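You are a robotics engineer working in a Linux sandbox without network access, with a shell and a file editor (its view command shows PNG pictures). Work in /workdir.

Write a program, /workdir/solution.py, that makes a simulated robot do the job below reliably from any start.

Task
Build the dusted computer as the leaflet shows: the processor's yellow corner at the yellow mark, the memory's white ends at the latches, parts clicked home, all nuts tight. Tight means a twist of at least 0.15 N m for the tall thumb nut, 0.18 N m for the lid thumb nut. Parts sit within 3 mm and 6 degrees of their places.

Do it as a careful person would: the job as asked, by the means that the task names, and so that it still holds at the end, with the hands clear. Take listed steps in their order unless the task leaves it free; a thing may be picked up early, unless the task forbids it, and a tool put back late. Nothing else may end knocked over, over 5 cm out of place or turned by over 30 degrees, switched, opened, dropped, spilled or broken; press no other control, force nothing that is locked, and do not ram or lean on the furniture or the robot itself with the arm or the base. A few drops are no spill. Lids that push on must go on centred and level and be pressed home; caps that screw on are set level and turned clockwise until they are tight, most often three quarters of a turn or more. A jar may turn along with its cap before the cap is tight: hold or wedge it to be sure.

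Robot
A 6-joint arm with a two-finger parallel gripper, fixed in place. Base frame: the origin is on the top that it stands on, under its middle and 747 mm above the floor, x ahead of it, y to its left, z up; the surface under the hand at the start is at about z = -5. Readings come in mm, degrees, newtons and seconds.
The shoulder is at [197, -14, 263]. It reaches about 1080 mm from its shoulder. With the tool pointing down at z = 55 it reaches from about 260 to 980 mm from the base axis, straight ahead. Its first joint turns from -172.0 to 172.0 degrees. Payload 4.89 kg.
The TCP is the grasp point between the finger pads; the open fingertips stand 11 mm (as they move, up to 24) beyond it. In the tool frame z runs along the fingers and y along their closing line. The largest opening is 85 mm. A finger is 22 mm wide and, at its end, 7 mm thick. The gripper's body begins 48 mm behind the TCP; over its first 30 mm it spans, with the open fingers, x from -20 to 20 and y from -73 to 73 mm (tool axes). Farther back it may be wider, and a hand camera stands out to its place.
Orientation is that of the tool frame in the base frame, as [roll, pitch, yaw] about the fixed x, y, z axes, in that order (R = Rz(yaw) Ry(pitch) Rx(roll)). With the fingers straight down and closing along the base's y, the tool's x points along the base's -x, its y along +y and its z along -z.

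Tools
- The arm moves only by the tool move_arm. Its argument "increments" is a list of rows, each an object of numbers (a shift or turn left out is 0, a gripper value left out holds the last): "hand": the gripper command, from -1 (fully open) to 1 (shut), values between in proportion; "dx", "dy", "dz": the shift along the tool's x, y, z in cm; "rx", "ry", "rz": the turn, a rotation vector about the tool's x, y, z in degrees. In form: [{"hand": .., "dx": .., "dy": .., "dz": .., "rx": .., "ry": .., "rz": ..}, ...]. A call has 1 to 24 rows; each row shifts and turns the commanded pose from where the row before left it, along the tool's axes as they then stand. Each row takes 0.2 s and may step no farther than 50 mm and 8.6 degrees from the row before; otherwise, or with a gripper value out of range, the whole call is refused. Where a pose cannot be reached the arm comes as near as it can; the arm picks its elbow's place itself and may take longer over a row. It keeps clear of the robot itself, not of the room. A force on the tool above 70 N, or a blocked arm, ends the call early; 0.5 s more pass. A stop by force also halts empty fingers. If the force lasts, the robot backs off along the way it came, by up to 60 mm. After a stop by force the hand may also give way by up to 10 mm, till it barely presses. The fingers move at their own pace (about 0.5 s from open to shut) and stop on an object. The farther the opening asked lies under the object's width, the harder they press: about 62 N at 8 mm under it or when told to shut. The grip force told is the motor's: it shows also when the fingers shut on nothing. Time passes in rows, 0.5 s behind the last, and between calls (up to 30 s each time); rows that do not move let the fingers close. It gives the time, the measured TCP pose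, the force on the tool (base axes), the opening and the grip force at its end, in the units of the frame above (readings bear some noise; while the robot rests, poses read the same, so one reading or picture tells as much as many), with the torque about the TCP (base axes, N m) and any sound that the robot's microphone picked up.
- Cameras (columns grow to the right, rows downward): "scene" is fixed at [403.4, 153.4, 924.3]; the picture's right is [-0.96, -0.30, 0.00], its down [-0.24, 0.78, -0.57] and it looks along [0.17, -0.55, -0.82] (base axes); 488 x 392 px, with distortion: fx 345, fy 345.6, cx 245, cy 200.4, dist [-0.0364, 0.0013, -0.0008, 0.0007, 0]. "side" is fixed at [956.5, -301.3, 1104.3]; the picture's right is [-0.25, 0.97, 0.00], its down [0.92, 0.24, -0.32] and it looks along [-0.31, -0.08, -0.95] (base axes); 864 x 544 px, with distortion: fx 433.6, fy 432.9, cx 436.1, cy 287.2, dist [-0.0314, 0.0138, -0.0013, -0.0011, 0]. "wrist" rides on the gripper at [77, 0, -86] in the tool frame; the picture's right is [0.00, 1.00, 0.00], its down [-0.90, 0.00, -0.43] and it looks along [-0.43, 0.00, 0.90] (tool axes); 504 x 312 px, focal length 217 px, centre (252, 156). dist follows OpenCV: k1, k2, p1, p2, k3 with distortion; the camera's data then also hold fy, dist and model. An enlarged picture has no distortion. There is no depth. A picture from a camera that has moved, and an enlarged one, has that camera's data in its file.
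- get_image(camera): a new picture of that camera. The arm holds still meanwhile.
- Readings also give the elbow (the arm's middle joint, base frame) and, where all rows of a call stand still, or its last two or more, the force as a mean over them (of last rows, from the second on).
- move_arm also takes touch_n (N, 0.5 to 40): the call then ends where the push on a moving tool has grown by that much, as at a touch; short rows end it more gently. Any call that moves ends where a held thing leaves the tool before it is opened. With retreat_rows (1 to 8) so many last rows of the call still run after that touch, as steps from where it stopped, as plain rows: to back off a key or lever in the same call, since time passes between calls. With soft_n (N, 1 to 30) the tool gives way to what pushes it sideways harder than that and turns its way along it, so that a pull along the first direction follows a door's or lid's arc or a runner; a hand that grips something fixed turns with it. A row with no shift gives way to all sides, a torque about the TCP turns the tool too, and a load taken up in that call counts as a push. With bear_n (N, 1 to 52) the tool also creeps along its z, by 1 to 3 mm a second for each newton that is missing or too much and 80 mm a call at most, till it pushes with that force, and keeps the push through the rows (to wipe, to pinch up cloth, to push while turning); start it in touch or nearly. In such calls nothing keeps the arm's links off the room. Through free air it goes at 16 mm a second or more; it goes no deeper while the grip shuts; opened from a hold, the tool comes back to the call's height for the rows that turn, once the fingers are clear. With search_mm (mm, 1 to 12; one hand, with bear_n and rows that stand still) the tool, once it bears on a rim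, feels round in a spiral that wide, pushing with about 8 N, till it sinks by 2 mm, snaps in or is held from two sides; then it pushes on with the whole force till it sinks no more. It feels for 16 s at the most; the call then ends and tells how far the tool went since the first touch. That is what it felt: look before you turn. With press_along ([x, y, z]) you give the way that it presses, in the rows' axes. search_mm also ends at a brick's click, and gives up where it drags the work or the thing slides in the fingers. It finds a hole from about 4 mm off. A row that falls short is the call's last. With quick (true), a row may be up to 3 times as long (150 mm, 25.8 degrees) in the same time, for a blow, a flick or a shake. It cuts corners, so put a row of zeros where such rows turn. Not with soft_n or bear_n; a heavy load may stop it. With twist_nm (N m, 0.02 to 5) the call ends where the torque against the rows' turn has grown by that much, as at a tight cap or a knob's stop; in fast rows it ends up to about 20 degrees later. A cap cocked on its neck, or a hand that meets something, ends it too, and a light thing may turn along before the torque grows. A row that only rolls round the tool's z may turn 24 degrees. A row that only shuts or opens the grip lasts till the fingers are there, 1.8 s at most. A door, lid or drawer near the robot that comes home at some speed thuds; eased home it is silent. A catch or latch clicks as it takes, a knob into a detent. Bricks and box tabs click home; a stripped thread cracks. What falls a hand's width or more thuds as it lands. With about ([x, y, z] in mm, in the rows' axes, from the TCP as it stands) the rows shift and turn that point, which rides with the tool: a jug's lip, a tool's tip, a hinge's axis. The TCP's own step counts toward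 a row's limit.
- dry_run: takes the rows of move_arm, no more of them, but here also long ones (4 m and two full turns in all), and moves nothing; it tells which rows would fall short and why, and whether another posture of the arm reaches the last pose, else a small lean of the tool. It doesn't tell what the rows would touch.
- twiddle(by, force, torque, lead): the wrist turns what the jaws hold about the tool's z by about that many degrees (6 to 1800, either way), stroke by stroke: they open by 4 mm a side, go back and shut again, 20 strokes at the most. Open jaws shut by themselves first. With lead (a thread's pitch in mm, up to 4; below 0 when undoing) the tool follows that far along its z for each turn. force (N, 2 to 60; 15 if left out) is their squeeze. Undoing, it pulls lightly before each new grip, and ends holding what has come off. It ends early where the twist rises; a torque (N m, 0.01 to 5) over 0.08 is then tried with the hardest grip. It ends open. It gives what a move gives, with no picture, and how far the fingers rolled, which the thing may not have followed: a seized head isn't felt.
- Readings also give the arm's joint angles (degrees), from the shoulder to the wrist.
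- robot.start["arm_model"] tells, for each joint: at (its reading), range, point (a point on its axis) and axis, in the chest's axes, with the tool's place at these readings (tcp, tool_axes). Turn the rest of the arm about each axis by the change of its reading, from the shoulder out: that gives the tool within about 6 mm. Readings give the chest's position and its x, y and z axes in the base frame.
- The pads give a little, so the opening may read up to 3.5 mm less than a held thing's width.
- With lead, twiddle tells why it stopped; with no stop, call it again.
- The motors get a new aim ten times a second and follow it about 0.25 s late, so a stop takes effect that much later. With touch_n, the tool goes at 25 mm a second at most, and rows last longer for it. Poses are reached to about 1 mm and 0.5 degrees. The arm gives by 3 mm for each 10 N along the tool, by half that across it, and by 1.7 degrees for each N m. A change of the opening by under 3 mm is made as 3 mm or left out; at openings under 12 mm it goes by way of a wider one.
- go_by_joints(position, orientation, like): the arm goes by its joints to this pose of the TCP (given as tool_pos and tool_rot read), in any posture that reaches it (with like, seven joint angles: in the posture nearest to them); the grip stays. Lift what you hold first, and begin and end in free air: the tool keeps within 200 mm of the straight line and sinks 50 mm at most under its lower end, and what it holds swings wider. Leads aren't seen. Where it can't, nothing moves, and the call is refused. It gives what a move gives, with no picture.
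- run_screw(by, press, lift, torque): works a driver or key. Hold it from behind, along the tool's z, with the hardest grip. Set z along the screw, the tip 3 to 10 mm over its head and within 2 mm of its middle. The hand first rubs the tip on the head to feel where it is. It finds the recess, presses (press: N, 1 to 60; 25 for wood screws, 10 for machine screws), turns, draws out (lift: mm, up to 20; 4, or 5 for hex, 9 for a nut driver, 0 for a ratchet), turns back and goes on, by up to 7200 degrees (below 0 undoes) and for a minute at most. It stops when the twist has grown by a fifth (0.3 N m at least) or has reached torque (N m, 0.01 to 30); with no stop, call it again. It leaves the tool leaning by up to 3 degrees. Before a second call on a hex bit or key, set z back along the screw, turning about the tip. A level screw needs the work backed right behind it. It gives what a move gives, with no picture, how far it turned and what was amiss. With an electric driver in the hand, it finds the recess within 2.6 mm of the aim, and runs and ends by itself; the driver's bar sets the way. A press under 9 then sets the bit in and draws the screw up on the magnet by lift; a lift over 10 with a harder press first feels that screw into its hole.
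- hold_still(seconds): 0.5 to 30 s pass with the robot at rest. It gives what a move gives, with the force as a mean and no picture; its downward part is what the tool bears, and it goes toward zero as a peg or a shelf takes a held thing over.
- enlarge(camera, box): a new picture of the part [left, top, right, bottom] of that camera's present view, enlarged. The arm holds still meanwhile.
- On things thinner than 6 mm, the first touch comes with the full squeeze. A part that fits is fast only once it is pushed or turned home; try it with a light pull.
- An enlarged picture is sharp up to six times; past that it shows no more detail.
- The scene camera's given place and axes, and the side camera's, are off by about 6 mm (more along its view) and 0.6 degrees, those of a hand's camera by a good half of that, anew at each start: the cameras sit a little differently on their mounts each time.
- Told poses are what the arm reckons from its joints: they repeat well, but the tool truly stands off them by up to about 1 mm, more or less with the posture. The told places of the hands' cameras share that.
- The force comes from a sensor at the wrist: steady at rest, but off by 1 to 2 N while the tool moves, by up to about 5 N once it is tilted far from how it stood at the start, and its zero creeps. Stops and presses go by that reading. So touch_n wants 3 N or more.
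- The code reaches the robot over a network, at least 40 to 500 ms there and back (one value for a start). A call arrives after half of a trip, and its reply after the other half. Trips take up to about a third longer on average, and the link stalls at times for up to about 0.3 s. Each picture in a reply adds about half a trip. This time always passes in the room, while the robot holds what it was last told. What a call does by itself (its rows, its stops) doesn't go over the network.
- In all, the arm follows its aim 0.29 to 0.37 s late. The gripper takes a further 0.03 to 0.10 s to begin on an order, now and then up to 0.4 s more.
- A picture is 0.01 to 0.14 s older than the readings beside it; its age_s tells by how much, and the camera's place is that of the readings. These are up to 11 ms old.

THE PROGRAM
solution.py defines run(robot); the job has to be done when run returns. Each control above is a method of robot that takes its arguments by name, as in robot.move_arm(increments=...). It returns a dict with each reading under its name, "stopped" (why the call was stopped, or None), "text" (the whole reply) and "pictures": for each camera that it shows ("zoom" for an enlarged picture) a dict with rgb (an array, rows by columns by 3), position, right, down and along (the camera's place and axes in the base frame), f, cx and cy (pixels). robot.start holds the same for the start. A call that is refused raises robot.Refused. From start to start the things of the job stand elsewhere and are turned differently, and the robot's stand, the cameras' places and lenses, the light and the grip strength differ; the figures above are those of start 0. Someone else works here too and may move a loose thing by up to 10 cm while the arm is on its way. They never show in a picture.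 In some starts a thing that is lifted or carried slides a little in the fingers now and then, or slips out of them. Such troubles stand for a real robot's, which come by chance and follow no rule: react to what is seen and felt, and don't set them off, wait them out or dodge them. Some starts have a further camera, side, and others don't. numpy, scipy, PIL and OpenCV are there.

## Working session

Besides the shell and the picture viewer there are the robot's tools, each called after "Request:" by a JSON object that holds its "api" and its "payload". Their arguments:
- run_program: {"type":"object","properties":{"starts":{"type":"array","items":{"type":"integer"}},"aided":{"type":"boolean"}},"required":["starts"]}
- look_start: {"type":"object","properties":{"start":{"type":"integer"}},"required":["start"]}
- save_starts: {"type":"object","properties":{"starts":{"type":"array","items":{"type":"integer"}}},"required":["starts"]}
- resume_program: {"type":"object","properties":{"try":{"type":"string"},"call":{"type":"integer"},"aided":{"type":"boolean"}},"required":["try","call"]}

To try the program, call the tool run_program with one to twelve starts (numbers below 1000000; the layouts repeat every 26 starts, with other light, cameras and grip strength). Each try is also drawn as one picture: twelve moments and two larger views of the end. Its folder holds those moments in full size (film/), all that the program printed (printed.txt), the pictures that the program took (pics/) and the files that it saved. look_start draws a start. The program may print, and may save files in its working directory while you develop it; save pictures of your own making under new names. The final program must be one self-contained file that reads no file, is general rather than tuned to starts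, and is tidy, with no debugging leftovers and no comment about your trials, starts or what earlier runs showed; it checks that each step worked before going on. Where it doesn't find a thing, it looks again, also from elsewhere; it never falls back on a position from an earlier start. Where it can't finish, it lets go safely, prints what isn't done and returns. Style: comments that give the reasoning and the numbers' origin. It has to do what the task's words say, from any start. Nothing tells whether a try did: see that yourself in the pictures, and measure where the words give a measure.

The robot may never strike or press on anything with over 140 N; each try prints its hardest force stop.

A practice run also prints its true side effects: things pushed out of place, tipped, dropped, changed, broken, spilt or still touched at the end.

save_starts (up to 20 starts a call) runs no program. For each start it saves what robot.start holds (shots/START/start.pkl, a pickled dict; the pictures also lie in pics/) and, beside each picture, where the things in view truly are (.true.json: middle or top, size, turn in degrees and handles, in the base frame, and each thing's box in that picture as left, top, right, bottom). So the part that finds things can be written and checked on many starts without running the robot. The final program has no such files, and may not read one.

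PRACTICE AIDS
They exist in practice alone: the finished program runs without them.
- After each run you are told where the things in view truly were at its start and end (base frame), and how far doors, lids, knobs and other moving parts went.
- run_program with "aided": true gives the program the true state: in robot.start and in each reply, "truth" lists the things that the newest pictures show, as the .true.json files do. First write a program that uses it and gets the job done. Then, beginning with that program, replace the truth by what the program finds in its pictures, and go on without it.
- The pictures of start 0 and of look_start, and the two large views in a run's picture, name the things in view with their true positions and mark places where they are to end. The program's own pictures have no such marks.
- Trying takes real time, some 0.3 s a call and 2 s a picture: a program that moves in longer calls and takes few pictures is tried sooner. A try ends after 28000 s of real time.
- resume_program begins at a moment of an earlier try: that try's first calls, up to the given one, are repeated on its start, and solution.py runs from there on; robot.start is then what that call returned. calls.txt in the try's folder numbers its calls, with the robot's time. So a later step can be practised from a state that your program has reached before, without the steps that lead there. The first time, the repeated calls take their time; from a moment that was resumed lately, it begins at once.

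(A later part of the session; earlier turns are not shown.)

```bash
cd /workdir && cat src/55_kit.py src/60_arm.py
```

```text
# ------------------------------------------------------------------- grips

OPEN = 85  # the jaws' widest opening
HALF_PAD = 11  # half the width of a finger
MOST_LEAN = 72  # of the tool; beyond it the wrist comes too near the table


class Grip:
    """A way to hold a part. T is the tool's pose in the part's frame.

    The jaws come with spare mm of room. If they come askew, they turn the part straight as they shut.
    """

    def __init__(self, fingertips, width, spare=12, cost=0, askew=0):
        self.T = fingertips @ shift(z=-fingertip(width))
        self.coming = turn(Z, askew) @ self.T
        self.width, self.opening, self.cost = width, min(width + spare + abs(askew), OPEN), cost + 5 * abs(askew)


def top_grips(width, point, headings, leans=(0,), depth=0, floor=1.8, **more):
    """Grips on an upright part: the fingertips reach depth beyond a point, but stay above floor.

    A heading is the camera's side, and a lean tips the fingers that way.
    """
    grips = []
    for heading, lean in itertools.product(headings, leans):
        tips = turn(Z, heading) @ shift(*point) @ turn(X, 180) @ turn(Y, lean) @ shift(z=depth)
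        tips[2, 3] = max(tips[2, 3], floor + HALF_PAD * abs(tips[2, 0]))
        grips.append(Grip(tips, width, **more))
    return grips


ACROSS_X, ACROSS_Y, ALL_ROUND = (90, 270), (0, 180), range(0, 360, 20)
# Beyond 926 mm from its first joint, and close to it, the arm only gets there with the tool leaning.
FORWARD = (0, *range(10, 71, 5))
LEANS = (*FORWARD, *range(-10, -51, -5))


class Pinch:
    """Two opposite faces of a part. They are those across the y of a box with a pose T and a size."""

    def __init__(self, T, size):
        self.T, self.size = T, np.array(size, float)

    def grips(self, shape, grounds, askews):
        """Grips that keep the fingers above some grounds.

        A ground is a row that, times a point of the part, gives the point's height above that ground.
        """
        grounds, width = np.array(grounds) @ self.T, self.size[1]
        face = self.size * lattice(np.arange(-0.475, 0.5, 0.05), (0,), np.arange(-0.475, 0.5, 0.05))
        whole = self.size[0] * self.size[2]
        for tool in (turn(Y, angle) for angle in range(0, 360, 5)):
            side, way = tool[:3, 0], tool[:3, 2]
            if max(angle_between(way, -ground[:3]) for ground in grounds) > MOST_LEAN:
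                continue
            tips = self.size * lattice(np.linspace(-0.5, 0.5, 7), (0,), np.linspace(-0.5, 0.5, 7))
            for *up, offset in grounds:
                lowest = tips @ up + offset - HALF_PAD * abs(side @ up) - (width / 2 + 7) * abs(up[1])
                tips += np.outer(np.maximum(-lowest, 0), (up[0], 0, up[2])) / (1 - up[1] ** 2)
            offsets = face - tips[:, None]
            area = whole * ((abs(offsets @ side) < HALF_PAD) & (abs(offsets @ way + 15) < 15)).mean(1)
            # A grip is the better the more the pads cover, up to 150 square mm, and the nearer it is to the middle.
            costs = 30 * np.maximum(1 - area / min(150, 0.7 * whole), 0) + norm(tips - 4 * way) / 4
            costs[area < 6] = np.inf
            while costs.min() < 40 and (costs < np.inf).sum() > len(costs) / 8:
                tip, cost = tips[costs.argmin()], costs.min()
                costs[norm(tips - tip) < max(8, self.size[::2].max() / 4)] = np.inf
                for flip in (0, 180):
                    grips = [Grip(self.T @ shift(*tip) @ tool @ turn(Z, flip), width, 11, cost, askew)
                             for askew in askews]
                    balls = hand_balls(width)
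                    if (shape.distance(apply(grips[0].T, balls[:, :3])) > balls[:, 3] - 0.6).all():
                        yield from grips


def box_pinches(middle, size, axes):
    orders = [np.roll([0, 1, 2], 1 - "xyz".index(axis)) for axis in axes]
    return [Pinch(pose(np.eye(3)[:, order], middle), np.array(size)[order]) for order in orders]


def round_pinches(width, foot, top):
    return [Pinch(flat(0, 0, (foot + top) / 2, heading), (0.4 * width, width, top - foot))
            for heading in range(0, 180, 30)]


# --------------------------------------------------------------------- kit

# How far a thing may be from where it is thought to be: along and about its x, y and z.
ON_THE_MAT = (4, 4, 1.5, 0.03, 0.03, 5)  # or beside it, 2 mm lower
ON_THE_PEDESTAL = (3, 3, 0.3, 0.03, 0.03, 4)
LEANING_IN_X, LEANING_IN_Y = (0.4, 1.5, 0.1, 0.02, 3, 0.5), (1.5, 0.4, 0.1, 3, 0.02, 0.5)  # in the holder's slots
ANY_TURN = 1  # the period of a round thing
UPRIGHT = np.eye(4)


class Thing:
    """Something on the table; T is its pose, None while that is not known.

    period is the turn about its z after which it is the same. It can rest upright or with one of its
    own directions ups upward; rests are the poses that it then has on a level plane.
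    """

    def __init__(self, name, shape, period=360, ups=(), usual=0, bulk=None):
        self.name, self.shape, self.period, self.bulk = name, shape, period, bulk or shape
        self.rests = [UPRIGHT]
        for up in ups:
            tipped = turn(X, 180) if up[2] == -1 else turn(unit(np.cross(up, Z)), angle_between(up, Z))
            middle = apply(tipped, self.corners().mean(0))
            self.rests.append(shift(*-middle[:2], -apply(tipped, shape.points)[:, 2].min()) @ tipped)
        self.usual = self.rests[usual]
        self.T = None
        self.on = None  # the thing that carries it

    def corners(self, margin=0.0):
        """The corners of a box round it, in its own frame."""
        return lattice(*zip(self.shape.points.min(0) - margin, self.shape.points.max(0) + margin))

    def rank(self, T):
        """The number of the rest that is nearest to a pose."""
        return int(np.argmax([rest[2, :3] @ T[2, :3] for rest in self.rests]))

    @property
    def rest(self):
        return self.rests[self.rank(self.T)]

    @property
    def lies_level(self):
        return angle_between(self.rest[2, :3], self.T[2, :3]) < 5

    @property
    def lie(self):
        """Its pose without the slight tilt that a fit, or the play in a slot, gives it."""
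        return level(self.T @ inv(self.rest)) @ self.rest if self.lies_level else self.T

    @property
    def middle(self):
        return apply(self.T, self.corners().mean(0))


class Seat:
    """Where a part goes: T is its pose in a base. It begins to go in at depth above that, and
    meets resistance at catch above it at the most."""

    def __init__(self, base, T, depth, catch=0.0):
        self.base, self.T, self.depth, self.catch = base, T, depth, catch

    def turned(self, angle):
        return Seat(self.base, self.T @ turn(Z, angle), self.depth, self.catch)

    @property
    def pose(self):
        return self.T if self.base is None else self.base.T @ self.T


class Part(Thing):
    """A thing to build in, which it is by one of its grips.

    If it lies so that none of these can be had, it is taken by one of its pinches and put down in a better
    place or rest. berth is its seat in the holder, and play how exactly it sits there. pitch is a nut's.
    """

    def __init__(self, name, shape, seat, grips, pinches, berth=None, play=None, snaps=False, pitch=0, **more):
        super().__init__(name, shape, **more)
        self.seat, self.grips, self.pinches = seat, grips, pinches
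        self.berth, self.play, self.snaps, self.pitch = berth, play, snaps, pitch
        self.built = self.clicked = False

    def fetching_grips(self, T, rest, depth):
        """Grips for taking it from a pose and putting it down in a rest, depth deep in a slot."""
        heights = apply(T, self.shape.points)[:, 2]
        floor = min(1.8, 0.15 * np.ptp(heights))
        grounds = [T[2] - (0, 0, 0, heights.min() + floor), rest[2] - (0, 0, 0, depth + floor)]
        askews = (0, -7, 7, -14, 14, -21, 21) if T[2, 2] > 0.99 and self.period != ANY_TURN else (0,)
        return [grip for pinch in self.pinches for grip in pinch.grips(self.shape, grounds, askews)]


def kit(frame, holder):
    """The parts in the order of the leaflet. Their rests are listed from the handiest to the least handy."""
    def in_frame(x, y, z, depth, catch=0.0):
        return Seat(frame, shift(x, y, z), depth, catch)

    def in_holder(x, heading=0):
        return Seat(holder, flat(x, 0, 3, heading), 13)

    sides = (X, -X, Y, -Y, -Z)
    # The gaps between the socket's guides are no wider than a finger, but a leaning finger's corner fits in.
    processor = Part("processor", processor_shape(), in_frame(-40, 18, 21, 3),
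                     top_grips(37.5, (5.3, 0, 0), ACROSS_X + ACROSS_Y, (13,), floor=-0.8, spare=10),
                     box_pinches((0, 0, 0.9), (37.5, 37.5, 1.8), "xy"),
                     Seat(holder, shift(90, 40, 25), 0), ON_THE_PEDESTAL, ups=sides)
    sink = Part("heat sink", sink_shape(), in_frame(-40, 18, 25.6, 17),
                top_grips(51.8, (0, 0, 17), ACROSS_X, FORWARD, depth=6),
                box_pinches((0, 0, 14), (51.8, 52, 20), "xy"), period=180, ups=(X, -X, -Z))
    tall_nuts = [Part("tall nut", tall_nut_shape(), in_frame(-40, y, 28.5, 14.1, 4.5),
                      top_grips(24.9, (0, 0, 27.5), ALL_ROUND), round_pinches(24.9, 26, 37) + round_pinches(14, 0, 14),
                      pitch=0.7, period=ANY_TURN, ups=((0.978, 0, 0.208), -Z), usual=1)  # on the rims of head and foot
                 for y in (-26, 62)]
    fan = Part("fan", fan_shape(), Seat(sink, shift(z=24.1), 5, 5),
               top_grips(49.9, (0, 0, 7), ACROSS_X + ACROSS_Y, FORWARD, depth=4),
               box_pinches((0, 0, 7), (49.9, 49.9, 13.8), "xy"), snaps=True, period=90, ups=sides)
    sticks = [Part("memory stick", memory_shape(), in_frame(x, 12, 18, 11, 7.5),
                   top_grips(7.1, (0, 0, 20), ACROSS_X, spare=7),
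                   box_pinches((0, 0, 22), (7.1, 133, 24), "x") + box_pinches((0, 0, 17), (4, 120, 34), "z"),
                   in_holder(berth), LEANING_IN_X, snaps=True, ups=(Y, -Y, X, -X, -Z))
              for x, berth in ((18, -104), (44, -64))]
    card = Part("network card", card_shape(), in_frame(-60, -70, 18, 6.5, 7.5), top_grips(4.9, (0, 0, 32), ACROSS_Y),
                box_pinches((0, 0, 29), (69.5, 4.9, 42), "xy") + box_pinches((0, 0, 25), (25, 3, 49.7), "z"),
                in_holder(30, -90), LEANING_IN_Y, snaps=True, ups=sides)
    power = Part("power module", power_shape(), in_frame(22, -75, 18, 9, 9.5),
                 top_grips(48, (0, 0, 21), ACROSS_X, spare=8),
                 box_pinches((0, 0, 24), (48, 10, 24), "xy") + box_pinches((0, 0, 18), (48, 8.4, 35.9), "z"),
                 snaps=True, period=180, ups=(Y, -Y, X, -X, -Z), usual=1)
    drive = Part("drive", drive_shape(), in_frame(94, 0, 12, 20, 2), top_grips(7, (0, 0, 50), ACROSS_X),
                 box_pinches((0, 0, 35), (7, 99.8, 69.9), "xz"),
                 in_holder(-20), LEANING_IN_X, snaps=True, period=180, ups=(Y, -Y, X, -X, -Z))
    handle = dict(point=(0, 0, 18), leans=LEANS, floor=6.5)
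    lid = Part("lid", lid_shape(), in_frame(0, 0, 90, 14),
               [grip for askew in (0, -6, 6)
                for grip in top_grips(16, headings=ACROSS_Y, depth=8, spare=16, cost=15 * abs(askew), askew=askew, **handle)]
               + top_grips(79, headings=ACROSS_X, cost=60, **handle),
               box_pinches((0, 0, 17), (79, 16, 21), "xy"), period=180, bulk=lid_bulk())
    lid_nuts = [Part("lid nut", lid_nut_shape(), in_frame(120 * side, 90 * side, 94, 10, 3.3),
                     top_grips(28, (0, 0, 4.5), ALL_ROUND), round_pinches(28, 4.2, 15),
                     pitch=1.0, period=ANY_TURN, ups=(X, -Z)) for side in (1, -1)]
    return [processor, sink, *tall_nuts, fan, *sticks, card, power, drive, lid, *lid_nuts]
# --------------------------------------------------------------------- arm

class Trouble(Exception):
    """A step did not work."""


class Slip(Trouble):
    """The held thing has left the jaws."""


MOST_ROWS, ROW_MM, ROW_DEGREES = 24, 45, 8  # within move_arm's limits
GIVE = np.array([0.15, 0.15, 0.28])  # mm by which the arm yields to each newton, sideways and upward


def straight(start, goal, pace):
    """Poses along a straight line, pace mm apart."""
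    distance, angle = apart(start, goal)
    count = int(np.ceil(max(distance / pace, angle / min(ROW_DEGREES, pace / 2)) - 1e-6))
    return [blend(start, goal, (k + 1) / count) for k in range(count)]


class Arm:
    """The robot's controls in terms of poses, and its latest readings."""

    def __init__(self, robot):
        self.robot = robot
        self.kinematics = Kinematics(robot.start)
        self.held_width = 0.0
        self.rest()
        self.aim = self.tool  # where the arm is told to be, as far as that is known
        picture = robot.get_image(camera="wrist")["pictures"]["wrist"]
        self.size, self.focal = np.array(picture["rgb"].shape[1::-1]), picture["f"]
        self.told_lens = inv(self.tool) @ camera_pose(picture)
        self.mount = Mount()

    def _note(self, reply):
        self.reply = reply
        self.tool = pose(Rotation.from_euler("xyz", reply["tool_rot"], degrees=True).as_matrix(), reply["tool_pos"])
        self.opening, self.force = reply["grip_width"], np.array(reply["ft_force"])
        self.stopped, self.twist = reply["stopped"], reply["ft_torque"][2]
        self.snapped = any(line.startswith("heard") and ("snap" in line or "click" in line)
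                           for line in reply["text"].splitlines())

    def call(self, control, **arguments):
        try:
            self._note(getattr(self.robot, control)(**arguments))
        except self.robot.Refused as refusal:
            raise Trouble(f"a move was refused ({refusal})") from None
        DEV.call(self, control, arguments)
        if self.opening < self.held_width - 3:  # a nut is 2 mm narrower across its flats
            self.held_width, self.aim = 0.0, self.tool
            raise Slip("it slipped out of the fingers")

    def rest(self):
        self.call("hold_still", seconds=0.5)

    @property
    def lens(self):
        """The hand camera's true pose in the tool frame."""
        return self.told_lens @ self.mount.error

    def follow(self, poses, **options):
        """Run through poses, one row each; False if the move was stopped."""
        for first in range(0, len(poses), MOST_ROWS):
            leg = [self.aim, *poses[first:first + MOST_ROWS]]
            steps = [to_twist(inv(a) @ b) * (0.1, 0.1, 0.1, 1, 1, 1) for a, b in itertools.pairwise(leg)]
            rows = [dict(zip(("dx", "dy", "dz", "rx", "ry", "rz"), step.tolist())) for step in steps]
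            self.call("move_arm", increments=rows, **options)
            # A small miss is mostly chance; making up for all of it would only add to the next one.
            self.aim = blend(leg[-1], self.tool, 0.35 if apart(leg[-1], self.tool)[0] < 1.5 else 1)
            if self.stopped:
                self.aim = self.tool
                return False
        return True

    def line(self, goal, pace=20, **options):
        """Go straight to a pose by pace mm a row."""
        return self.follow(straight(self.aim, goal, pace), **options)

    def rise(self, height, pace=20, **options):
        return self.line(shift(z=height) @ self.aim, pace, **options)

    def settle(self, goal, distance=0.35, angle=0.3):
        """Come down on a pose afresh till the miss is small: the arm ignores steps under a millimetre."""
        for _ in range(8):
            miss = goal[:3, 3] - self.tool[:3, 3]
            askew = apart(self.tool, goal)[1] > angle
            if norm(miss * (1, 1, 0.5)) < distance and not askew:
                return
            self.follow([shift(z=2) @ goal @ turn(Z, 1.2 * askew), goal, goal])

    def bear(self, force, **options):
        """Push straight down with a force for a while, yielding to the side load that the arm's bending makes."""
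        step = self.tool[:3, :3].T @ (GIVE * self.force * (0.1, 0.1, 0))
        rows = [dict(zip(("dx", "dy", "dz"), step.tolist()))] * (not options) + [{"dz": 0.0}] * 4
        self.call("move_arm", increments=rows, bear_n=force, press_along=(-self.tool[2, :3]).tolist(), **options)
        self.aim = self.tool

    def ease(self):
        """Take the push off, or the bent arm would spring on when the jaws open."""
        for _ in range(4):
            if norm(self.force) > 4.5:
                self.line(shift(*GIVE * self.force) @ self.aim, 3)
                self.aim = self.tool

    def roll(self, step, count, **options):
        """Turn the tool about its own axis, clockwise as seen from above."""
        self.call("move_arm", increments=[{"rz": float(step)}] * count, **options)
        self.aim = self.tool

    def jaws(self, opening):
        self.held_width = 0.0
        if abs(opening - self.opening) > 1:
            self.call("move_arm", increments=[{"hand": float(np.clip(1 - 2 * opening / OPEN, -1, 1))}])

    def grip(self, width):
        """Shut the jaws on something of a width; False if they find something else."""
        self.jaws(0)
        if -3.5 < self.opening - width < 1.5:
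            self.held_width = self.opening
        return self.held_width > 0

    def picture(self, zoom=1, corner=(0, 0), tiles=(1, 1)):
        """A view from the hand's camera, put together from enlarged tiles that begin at a corner."""
        whole = picture = self.robot.get_image(camera="wrist")["pictures"]["wrist"]
        if zoom > 1:
            width, height = self.size
            rgb = np.zeros((tiles[1] * height, tiles[0] * width, 3), np.uint8)
            for i, j in np.ndindex(*tiles):
                box = np.r_[corner, corner] + np.array([i, j, i + 1, j + 1]) * np.r_[self.size, self.size] // zoom
                tile = self.robot.enlarge(camera="wrist", box=box.tolist())["pictures"]["zoom"]
                # Each tile has its own exposure; the whole picture tells how to even that out.
                gain = whole["rgb"][box[1]:box[3], box[0]:box[2]].mean() / max(tile["rgb"].mean(), 1)
                rgb[j * height:, i * width:][:height, :width] = np.clip(gain * tile["rgb"] + 0.5, 0, 255)
                if i == j == 0:
                    picture = dict(tile, rgb=rgb)
        # The arm still creeps when a move reports, so the picture tells its pose better.
        self.tool = camera_pose(picture) @ inv(self.told_lens)
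        return View(picture, self.mount, [(hand_shape(self.opening), self.tool)])

    def close_up(self, points, most_tiles=4):
        """The most enlarged view that shows the points in so many tiles."""
        local = apply(inv(self.tool @ self.lens), points)
        pixels = np.clip(self.size / 2 + self.focal * local[:, :2] / np.maximum(local[:, 2:], 1), 0, self.size)
        for zoom in (6, 4, 3, 2, 1):
            tile = self.size // zoom
            tiles = np.clip(np.ceil(np.ptp(pixels, axis=0) / tile), 1, zoom).astype(int)
            if tiles.prod() <= most_tiles:
                corner = np.clip((pixels.min(0) + pixels.max(0) - tiles * tile) / 2, 0, self.size - tiles * tile)
                return self.picture(zoom, corner.astype(int), tiles)

    def panorama(self):
        return self.picture(3, tiles=(3, 3))
```

```bash
cd /workdir && cat src/70_bench.py src/75_eyes.py
```

```text
# ------------------------------------------------------------------- bench

TRAVEL_MARGIN = 20  # mm that the arm keeps from everything on its way
NO_WAY = (np.inf, None, None)
SPARE_SLOT = shift(90, -35, 3)  # in the holder


def first(entry):
    return entry[0]


def leaning_cost(tool):
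    return angle_between(tool[:3, 2], -Z) ** 2 / 60


class Bench:
    """Where things are, and how the arm gets about among them."""

    def __init__(self, arm):
        self.arm = arm
        self.frame = Thing("frame", frame_shape())
        self.holder = Thing("holder", holder_shape())
        self.parts = kit(self.frame, self.holder)
        self.leaflet = Thing("leaflet", leaflet_shape(), bulk=leaflet_bulk())
        self.stand = Thing("stand", stand_shape())
        self.stand.T = np.eye(4)
        self.height = -5.0  # of the mat, as the task tells it, till it has been measured
        self.mat = None  # the lines that bound it
        self.held, self.in_hand = None, None

    def obstacles(self, *without):
        things = (self.frame, self.holder, self.leaflet, self.stand, *self.parts)
        return [(t.bulk, t.T) for t in things if t.T is not None and t is not self.held and t not in without]

    def move(self, thing, T):
        """Note a new pose for a thing, and for all that it carries."""
        for part in self.parts:
            if part.on is thing:
                self.move(part, T @ inv(thing.T) @ part.T)
        thing.T = T

    def clearance(self, tool, opening, obstacles, load=None):
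        """The least gap between the robot, with a load's points (tool frame), and the table or the obstacles."""
        solution = self.arm.kinematics.solve(tool)
        if solution is None or solution[1] < 3:
            return -np.inf
        balls = hand_balls(round(opening))
        if load is not None:
            balls = np.vstack([balls, np.c_[load, np.zeros(len(load))]])
        # The links are known less well than the hand, so they count as 10 mm thicker.
        links = [np.c_[np.linspace(a, b, 2 + int(norm(b - a) / 40)), np.full(2 + int(norm(b - a) / 40), radius + 10)]
                 for a, b, radius in solution[2][1:]]
        balls = np.vstack([np.c_[apply(tool, balls[:, :3]), balls[:, 3]], *links])
        gaps = balls[:, 2] - self.height
        for shape, T in obstacles:
            local = apply(inv(T), balls[:, :3])
            if (norm(local) - balls[:, 3]).min() < shape.extent + 2 * TRAVEL_MARGIN:
                gaps = np.minimum(gaps, shape.distance(local))
        return (gaps - balls[:, 3]).min()

    def is_free(self, tool, margin=TRAVEL_MARGIN):
        load = apply(self.in_hand, self.held.shape.points[::3]) if self.held else None
        return self.clearance(tool, self.arm.opening, self.obstacles(), load) > margin

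    def free_above(self, tool):
        for rise in range(0, 200, 10):
            if self.is_free(shift(z=rise) @ tool, TRAVEL_MARGIN + 5):
                return shift(z=rise) @ tool
        return tool

    def route(self, start, goal):
        """Rows from one free pose to another: straight in the joints, with the shoulder raised as need be."""
        kinematics = self.arm.kinematics
        ends = [kinematics.solve(T) for T in (start, goal)]
        if None in ends:
            return None
        begin, end = ends[0][0], ends[1][0]
        raising = np.array([0, -1, 0, 0, -1, 0, 0])  # the wrist keeps the tool's lean
        for up, down in sorted(itertools.product((0, 8, 16, 26, 40), repeat=2), key=sum):
            rows = []
            for a, b in itertools.pairwise((begin, begin + up * raising, end + down * raising, end)):
                for count in itertools.count(int(abs(b - a).max() / ROW_DEGREES + 0.999)):
                    leg = [kinematics.tool_at(joints) for joints in np.linspace(a, b, count + 1)]
                    if all(np.less(apart(*pair), (ROW_MM, ROW_DEGREES)).all() for pair in itertools.pairwise(leg)):
                        break
                rows += leg[1:]
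            if all(self.is_free(T) for T in rows):
                return rows
        return None

    def travel(self, goal):
        """Up into free air, across, and down to a pose."""
        start, end = self.free_above(self.arm.aim), self.free_above(goal)
        rows = self.route(start, end)
        if rows is None:
            raise Trouble("there is no free way for the arm")
        if not (self.arm.follow(straight(self.arm.aim, start, 25) + rows)
                and self.arm.follow(straight(end, goal, 10), touch_n=6)):
            raise Trouble(f"the arm was stopped on its way ({self.arm.stopped})")

    def effort(self, tool, start=None):
        """The largest turn of a joint on the way to a pose."""
        here, there = map(self.arm.kinematics.solve, (self.arm.tool if start is None else start, tool))
        return abs(here[0] - there[0]).max() if here and there else np.inf

    def awkwardness(self, part, tool, opening):
        """What speaks against having the hand at a part with a tool pose: infinite if it cannot get there."""
        obstacles, worst = self.obstacles(part), 0
        for rise in (0, 20, 60):
            gap = self.clearance(shift(z=rise) @ tool, opening, obstacles)
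            if gap < -1:
                return np.inf
            joints, spare, _ = self.arm.kinematics.solve(shift(z=rise) @ tool)
            worst = max(worst, 2 * max(0, 8 - gap) + max(0, 20 - spare) + max(0, abs(joints[6]) - 150) / 2)
        return worst + leaning_cost(tool)

    def picks(self, part, choice, T, rest=UPRIGHT):
        """A few different grips for taking a part from a pose to a rest, as (cost, grip), best first."""
        picks = []
        for grip in sorted(choice, key=lambda grip: grip.cost + leaning_cost(T @ grip.T) + leaning_cost(rest @ grip.T)):
            if len(picks) < 16 and all(apart(grip.coming, other.coming)[1] > 4 for _, other in picks):
                cost = grip.cost + self.awkwardness(part, T @ grip.coming, grip.opening)
                if cost < np.inf:
                    picks.append((cost, grip))
        return sorted(picks, key=lambda pick: pick[0] + leaning_cost(rest @ pick[1].T))[:6]

    def ways(self, part, T, picks, seats):
        """All (cost, grip, seat) for taking a part from a pose to one of some seats."""
        ways = [(cost + self.awkwardness(part, seat.pose @ grip.T, grip.opening)
                 + self.effort(seat.pose @ grip.T, T @ grip.coming) / 20, grip, seat)
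                for (cost, grip), seat in itertools.product(picks, seats)]
        return [way for way in ways if way[0] < np.inf]

    def direct_way(self, part, T):
        """The best way to build a part in from a pose, or NO_WAY."""
        if T[2, 2] < 0.8:
            return NO_WAY
        seats = [part.seat.turned(angle) for angle in range(0, 360, max(part.period, 30))]
        return min(self.ways(part, T, self.picks(part, part.grips, T), seats), key=first, default=NO_WAY)

    def inland(self, points):
        """How far each point is inside the mat's rim."""
        return -(points[:, :2] @ self.mat[:, :2].T + self.mat[:, 2]).max(1)

    def room(self, part, points):
        """How far each point is from other things and from the mat's rim."""
        return np.min([self.inland(points),
                       *(shape.distance(apply(inv(T), points)) for shape, T in self.obstacles(part))], axis=0)

    def free_spots(self, part, near):
        """Places on the mat in easy reach, roomy ones near a point first."""
        spots = lattice(*[np.arange(-600, 600, 20)] * 2, (0,)) + (*self.frame.T[:2, 3], self.height)
        spots = spots[abs(norm(spots[:, :2] - self.arm.kinematics.root[:2]) - 620) < 280]
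        room, chosen = self.room(part, spots), []
        for k in np.argsort(norm(spots - near) / 15 - np.minimum(room, 75)):
            if room[k] > 25 and len(chosen) < 12 and all(norm(spots[k] - spot) > 50 for spot in chosen):
                chosen.append(spots[k])
        return chosen

    def stands(self, part, rest):
        """The seats in the holder for a part that would not stand in a rest by itself, else none."""
        if part.berth is not None and rest is UPRIGHT:
            return [part.berth, part.berth.turned(180)]
        size = np.ptp(apply(rest, part.shape.points), axis=0)
        if size[:2].min() < 5:
            return [Seat(self.holder, SPARE_SLOT @ turn(Z, 90 * size.argmin() + angle) @ rest, 13) for angle in (0, 180)]
        return []

    def ways_down(self, part, T, picks, rest):
        """Ways to put a part down in a rest, roughly the best first."""
        if self.stands(part, rest):
            yield from sorted(self.ways(part, T, picks, self.stands(part, rest)), key=first)
        elif picks:
            spots = self.free_spots(part, T[:3, 3])
            for some in (spots[:2], spots[2:6], spots[6:]):
                poses = [flat(*spot, heading) @ rest for spot in some for heading in range(0, 360, 30)]
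                seats = [Seat(None, P, 0) for P in poses if self.room(part, apply(P, part.shape.points[::9])).min() > 8]
                yield from sorted(self.ways(part, T, picks, seats), key=first)

    def way_round(self, part, T, may_shift=True):
        """The best way to put a part down in a handier rest, or else a handier place, or NO_WAY."""
        for rest in part.rests[:part.rank(T) + may_shift]:
            depth = max((seat.depth for seat in self.stands(part, rest)), default=0)
            picks, tried = self.picks(part, part.fetching_grips(T, rest, depth), T, rest), set()
            for cost, grip, seat in self.ways_down(part, T, picks, rest):
                if seat not in tried and len(tried) < 40:
                    tried.add(seat)
                    if (self.direct_way(part, seat.pose) is not NO_WAY
                            or self.way_round(part, seat.pose, False) is not NO_WAY):
                        return cost, grip, seat
        return NO_WAY
# -------------------------------------------------------------------- eyes

SURE, LIKELY = 0.7, 0.5  # merits of a sighting; look-alikes reach about 0.5
SURVEY_HEIGHT = 540  # of the camera: the whole mat is in view and the hand is well above the leaflet


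class Astray(Trouble):
    """A thing is not where it was thought to be; with no thing named, it is not known which."""

    def __init__(self, thing=None):
        super().__init__(f"the {thing.name} was not where it had been" if thing else "something was in the way")
        self.thing = thing


class Eyes:
    """Finding things with the cameras."""

    def __init__(self, bench):
        self.bench, self.arm = bench, bench.arm
        self.panoramas = []

    def tool_for(self, eye, heading, lean):
        """The tool pose that puts the camera at a place; at a lean of 25 it looks straight down."""
        return flat(*eye, heading) @ turn(X, 180) @ turn(Y, lean) @ shift(*-self.arm.lens[:3, 3])

    def sightings(self, thing, view, middle, radius, most=6):
        """A thing's fits in a view, in each of its rests on the plane through a middle."""
        others = self.bench.obstacles(thing)
        fits = [fit for rest in (thing.usual,)
                for fit in sightings(view, thing.shape, rest, thing.period if rest is UPRIGHT else 360,
                                     middle, radius, others, most)]
        twins = [t.middle for t in self.bench.parts if t is not thing and t.name == thing.name and t.T is not None]
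        return [fit for fit in fits if all(norm(apply(fit.T, thing.corners().mean(0)) - twin) > 15 for twin in twins)]

    def surveys(self, places):
        """Panoramas from high above each place, looking four ways."""
        root = self.arm.kinematics.root[:2]
        for place in places:
            way = place[:2] - root
            eye = (*(root + way * np.clip(norm(way), 480, 620) / norm(way)), SURVEY_HEIGHT)
            tools = [self.tool_for(eye, bearing(way) + heading, 20) for heading in (20, 100, 190, 280)]
            tools = [tool for tool in tools if self.bench.is_free(tool)]
            while tools:
                tools.sort(key=self.bench.effort)
                self.bench.travel(tools.pop(0))
                self.panoramas = self.panoramas[-5:] + [self.arm.panorama()]
                DEV.keep("survey", self.panoramas[-1:])
                yield self.panoramas[-1]

    def find(self, things, views):
        """Go through views till all the things have been seen for sure; else make do with likely sightings."""
        best = {thing: Fit(None, 0, 0) for thing in things}
        for thing in things:
            thing.T = None
        for view in views:
            for thing in things:
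                if thing.T is None:
                    middle = (*self.bench.frame.T[:2, 3], self.bench.height)
                    best[thing] = best_of([best[thing], *self.sightings(thing, view, middle, 680)])
                    if best[thing].merit > SURE + 0.1 * (thing is self.bench.leaflet):
                        thing.T = best[thing].T
            if all(thing.T is not None for thing in things):
                break
        for thing in things:
            if best[thing].merit > LIKELY:
                thing.T = best[thing].T
            DEV.seen("find", thing, best[thing])

    def find_frame(self):
        """The fixed cameras tell roughly where the frame is; the hand's camera makes sure."""
        frame, hints = self.bench.frame, []
        middle = (*self.arm.kinematics.root[:2], self.bench.height)
        self.arm.line(shift(z=SURVEY_HEIGHT - 110 - self.arm.tool[2, 3]) @ self.arm.tool)
        for camera in self.arm.robot.start["pictures"]:
            view = View(self.arm.robot.get_image(camera=camera)["pictures"][camera], Mount())
            hints += self.sightings(frame, view, middle, 950)[:1]
        places = [fit.T[:3, 3] for fit in sorted(hints, key=lambda fit: -fit.merit) if fit.merit > 0.1]
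        DEV.log("hints", [(fit.merit, fit.T[:2, 3]) for fit in hints])
        for view in self.surveys(places + [self.arm.tool[:3, 3]]):
            fit = best_of(self.sightings(frame, view, middle, 950))
            if fit.merit > LIKELY - 0.1:
                frame.T = fit_edges([view], frame.shape, fit.T, (8, 8, 12, 0.3, 0.3, 2), 4).T
                self.bench.height = frame.T[2, 3]
                beside = view.project(1.12 * frame.shape.surround["not dark"], frame.T)
                self.arm.mount.mat = np.median(sample(view.rgb, beside), axis=0)
                DEV.seen("find", frame, fit)
                return
        raise Trouble("the frame is nowhere to be seen")

    def circle(self, points):
        """Views of some points from all sides, or as nearly so as the arm gets."""
        bench, middle, views = self.bench, points.mean(0), []
        outward = bearing(middle - self.arm.kinematics.root)
        for heading, lean in ((320, 25), (280, -5), (220, 45), (180, 0), (100, 40), (80, 0), (30, 5)):
            for tip, distance, share in itertools.product((0, -15, 15, -30, -45), (270, 330, 400), (1, 0.5, 0)):
                tool = self.tool_for((0, 0, 0), heading, 15 + share * (lean - 15))
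                tool = flat(*middle, outward) @ turn(Y, tip) @ tool
                tool = shift(*-distance * (tool @ self.arm.lens @ turn(X, 8))[:3, 2]) @ tool
                if bench.is_free(tool, 2 * TRAVEL_MARGIN):
                    bench.travel(tool)
                    views.append(self.arm.close_up(points))
                    break
        return views

    def calibrate(self):
        """Fit the camera's mounting error and the frame's pose to views of the frame from all sides."""
        bench, frame = self.bench, self.bench.frame
        views = self.circle(apply(frame.T, frame.corners(8) * (1, 1, 0.5)))
        fit = fit_edges(views, frame.shape, level(frame.T), (10, 10, 10, 0.05, 0.05, 2), 9, mount=self.arm.mount)
        DEV.keep("calib", views)
        DEV.seen("calib", frame, fit, len(views), to_twist(self.arm.mount.error))
        if fit.support < 0.6 or len(views) < 4:
            raise Trouble("the views of the frame do not agree")
        frame.T, bench.height = level(fit.T), fit.T[2, 3]

    def lookouts(self):
        """Places from above which the table can be searched."""
        frame, holder = self.bench.frame, self.bench.holder
        yield frame.T[:3, 3]
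        if holder.T is not None:
            yield holder.T[:3, 3]
            yield 2 * frame.T[:3, 3] - holder.T[:3, 3]

    def get_bearings(self):
        """Find everything on the table."""
        bench = self.bench
        self.find_frame()
        self.panoramas = []
        views = self.surveys(self.lookouts())
        fixtures = [bench.holder, bench.leaflet]
        self.find(fixtures, views)
        for thing in fixtures:
            if thing.T is None:
                raise Trouble(f"the {thing.name} is nowhere to be seen")
        self.calibrate()
        self.find(fixtures + [part for part in bench.parts if part.berth is None],
                  itertools.chain(self.panoramas, views))
        for part in bench.parts:
            if part.berth is not None:
                part.T, part.on = part.berth.pose, bench.holder
        self.map_mat()

    def map_mat(self):
        """Note the mat's outline: the patch of its colour that lies round the frame."""
        steps = np.arange(-700, 700, 4)
        cells = lattice(steps, steps, (0,)) + self.bench.frame.T[:3, 3]
        is_mat = np.any([view.inside(view.project(cells)) & (view.likeness("mat", cells) > 0.7)
                         for view in self.panoramas], axis=0)
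        grid = cv2.erode(is_mat.reshape(len(steps), -1).astype(np.uint8), np.ones((3, 3)))
        labels = cv2.connectedComponents(grid)[1].ravel()
        beside = labels[self.bench.frame.shape.distance(apply(inv(self.bench.frame.T), cells)) < 20]
        self.bench.mat = ConvexHull(cells[np.isin(labels, beside[beside > 0]), :2]).equations

    def frame_on(self, thing, T, margin=10, most_tiles=2):
        return self.arm.close_up(apply(T, thing.corners(margin)), most_tiles)

    def refit(self, thing, views, guess, doubt, pivot=UPRIGHT, more=()):
        """Fit a thing near a guess, and judge the fit by its edges and colours."""
        others = [*self.bench.obstacles(thing), *more]
        fit = fit_closely(views, thing.shape, guess, doubt, others, pivot)
        DEV.seen("refit", thing, fit, "by", to_twist(inv(guess @ pivot) @ fit.T @ pivot))
        return fit

    def look_at(self, part, views):
        """Add a view of a lying part to views and correct its pose."""
        bench, holder = self.bench, self.bench.holder
        if part.on is holder and not views:
            fit = self.refit(holder, [self.arm.picture()], holder.T, (4, 4, 0.3, 0.02, 0.02, 2))
            if fit.support < 0.6:
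                raise Astray(holder)
            bench.move(holder, fit.T)
        views.append(self.frame_on(part, part.T))
        if part.on is holder and part.rest is UPRIGHT:
            doubt = part.play
        else:
            doubt = ON_THE_MAT if part.lies_level else (2, 2, 1, 2, 2, 2)
        fit = self.refit(part, views, part.T, doubt, inv(part.rest))
        DEV.keep("look", views, [(part, fit.T)], self.bench.obstacles(part))
        if fit.support < 0.6 or fit.merit < 0.3:
            raise Astray(part)
        part.T = fit.T

    def look_in_hand(self, view):
        """Correct how the held part sits in the hand: it can slide and swivel between the pads.

        One picture tells little of depth, so a slide is believed only if it fits clearly better.
        """
        bench, part = self.bench, self.bench.held
        pads = inv(bench.in_hand) @ shift(z=fingertip(self.arm.opening) - 5)
        kept, slid = (self.refit(part, [view], self.arm.tool @ bench.in_hand, doubt, pads)
                      for doubt in ((0.4, 0.3, 0.03, 0.02, 0.03, 0.2), (3, 0.3, 3, 0.02, 3, 0.2)))
        fit = slid if slid.support > kept.support + 0.06 else kept
        if fit.support < 0.5:
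            raise Trouble("it does not sit in the fingers as it should")
        bench.in_hand = inv(self.arm.tool) @ fit.T

    def look_at_seat(self, seat, span, doubt):
        """Correct the held part's pose and its seat's from one picture, so that the camera's errors cancel."""
        bench, part, base = self.bench, self.bench.held, seat.base
        around = seat.pose[:3, 3] + lattice((-span, span), (-span, span), (0,))
        view = self.arm.close_up(np.vstack([apply(self.arm.tool @ bench.in_hand, part.corners(5)), around]), 6)
        DEV.keep("seat", [view], [(part, self.arm.tool @ bench.in_hand)])
        self.look_in_hand(view)
        held = (part.shape, self.arm.tool @ bench.in_hand)
        if base is None:
            spots = seat.pose[:3, 3] + lattice(*[np.arange(-20, 21, 4)] * 2, (0,))
            spots = spots[view.sees(spots, Shape(1), UPRIGHT, [held, *bench.obstacles()])]
            if (view.likeness("mat", spots) < 0.1).sum() > 15:
                raise Astray()
            return
        fit = self.refit(base, [view], base.T, (doubt, doubt, 0.2, 0.01, 0.01, doubt / 4), shift(*seat.T[:3, 3]), [held])
        DEV.keep("seat", [view], [(part, held[1]), (base, fit.T)], bench.obstacles(base))
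        if fit.support > 0.6:
            bench.move(base, fit.T)
        elif fit.count > 60 and doubt > 1:
            raise Astray(base)

    def is_seated(self, part, seat):
        """Whether a picture shows a part in its seat, the right way round, within half of what is allowed."""
        views = [self.frame_on(part, seat.pose, 15, 4)]
        seated, free = (self.refit(part, views, seat.pose, doubt)
                        for doubt in ((0.7, 0.7, 0.2, 0.2, 0.2, 1), (3, 3, 3, 4, 4, 3)))
        DEV.keep("built", views, [(part, seated.T), (part, free.T)])
        miss = to_twist(inv(seat.pose) @ free.T) * (1, 1, 1, 1, 1, part.period != ANY_TURN)
        if free.support > seated.support + 0.06 and (norm(miss[:3]) > 1.5 or norm(miss[3:]) > 3):
            return False
        part.T = seated.T
        return seated.support > 0.55 and seated.merit > 0.15
```

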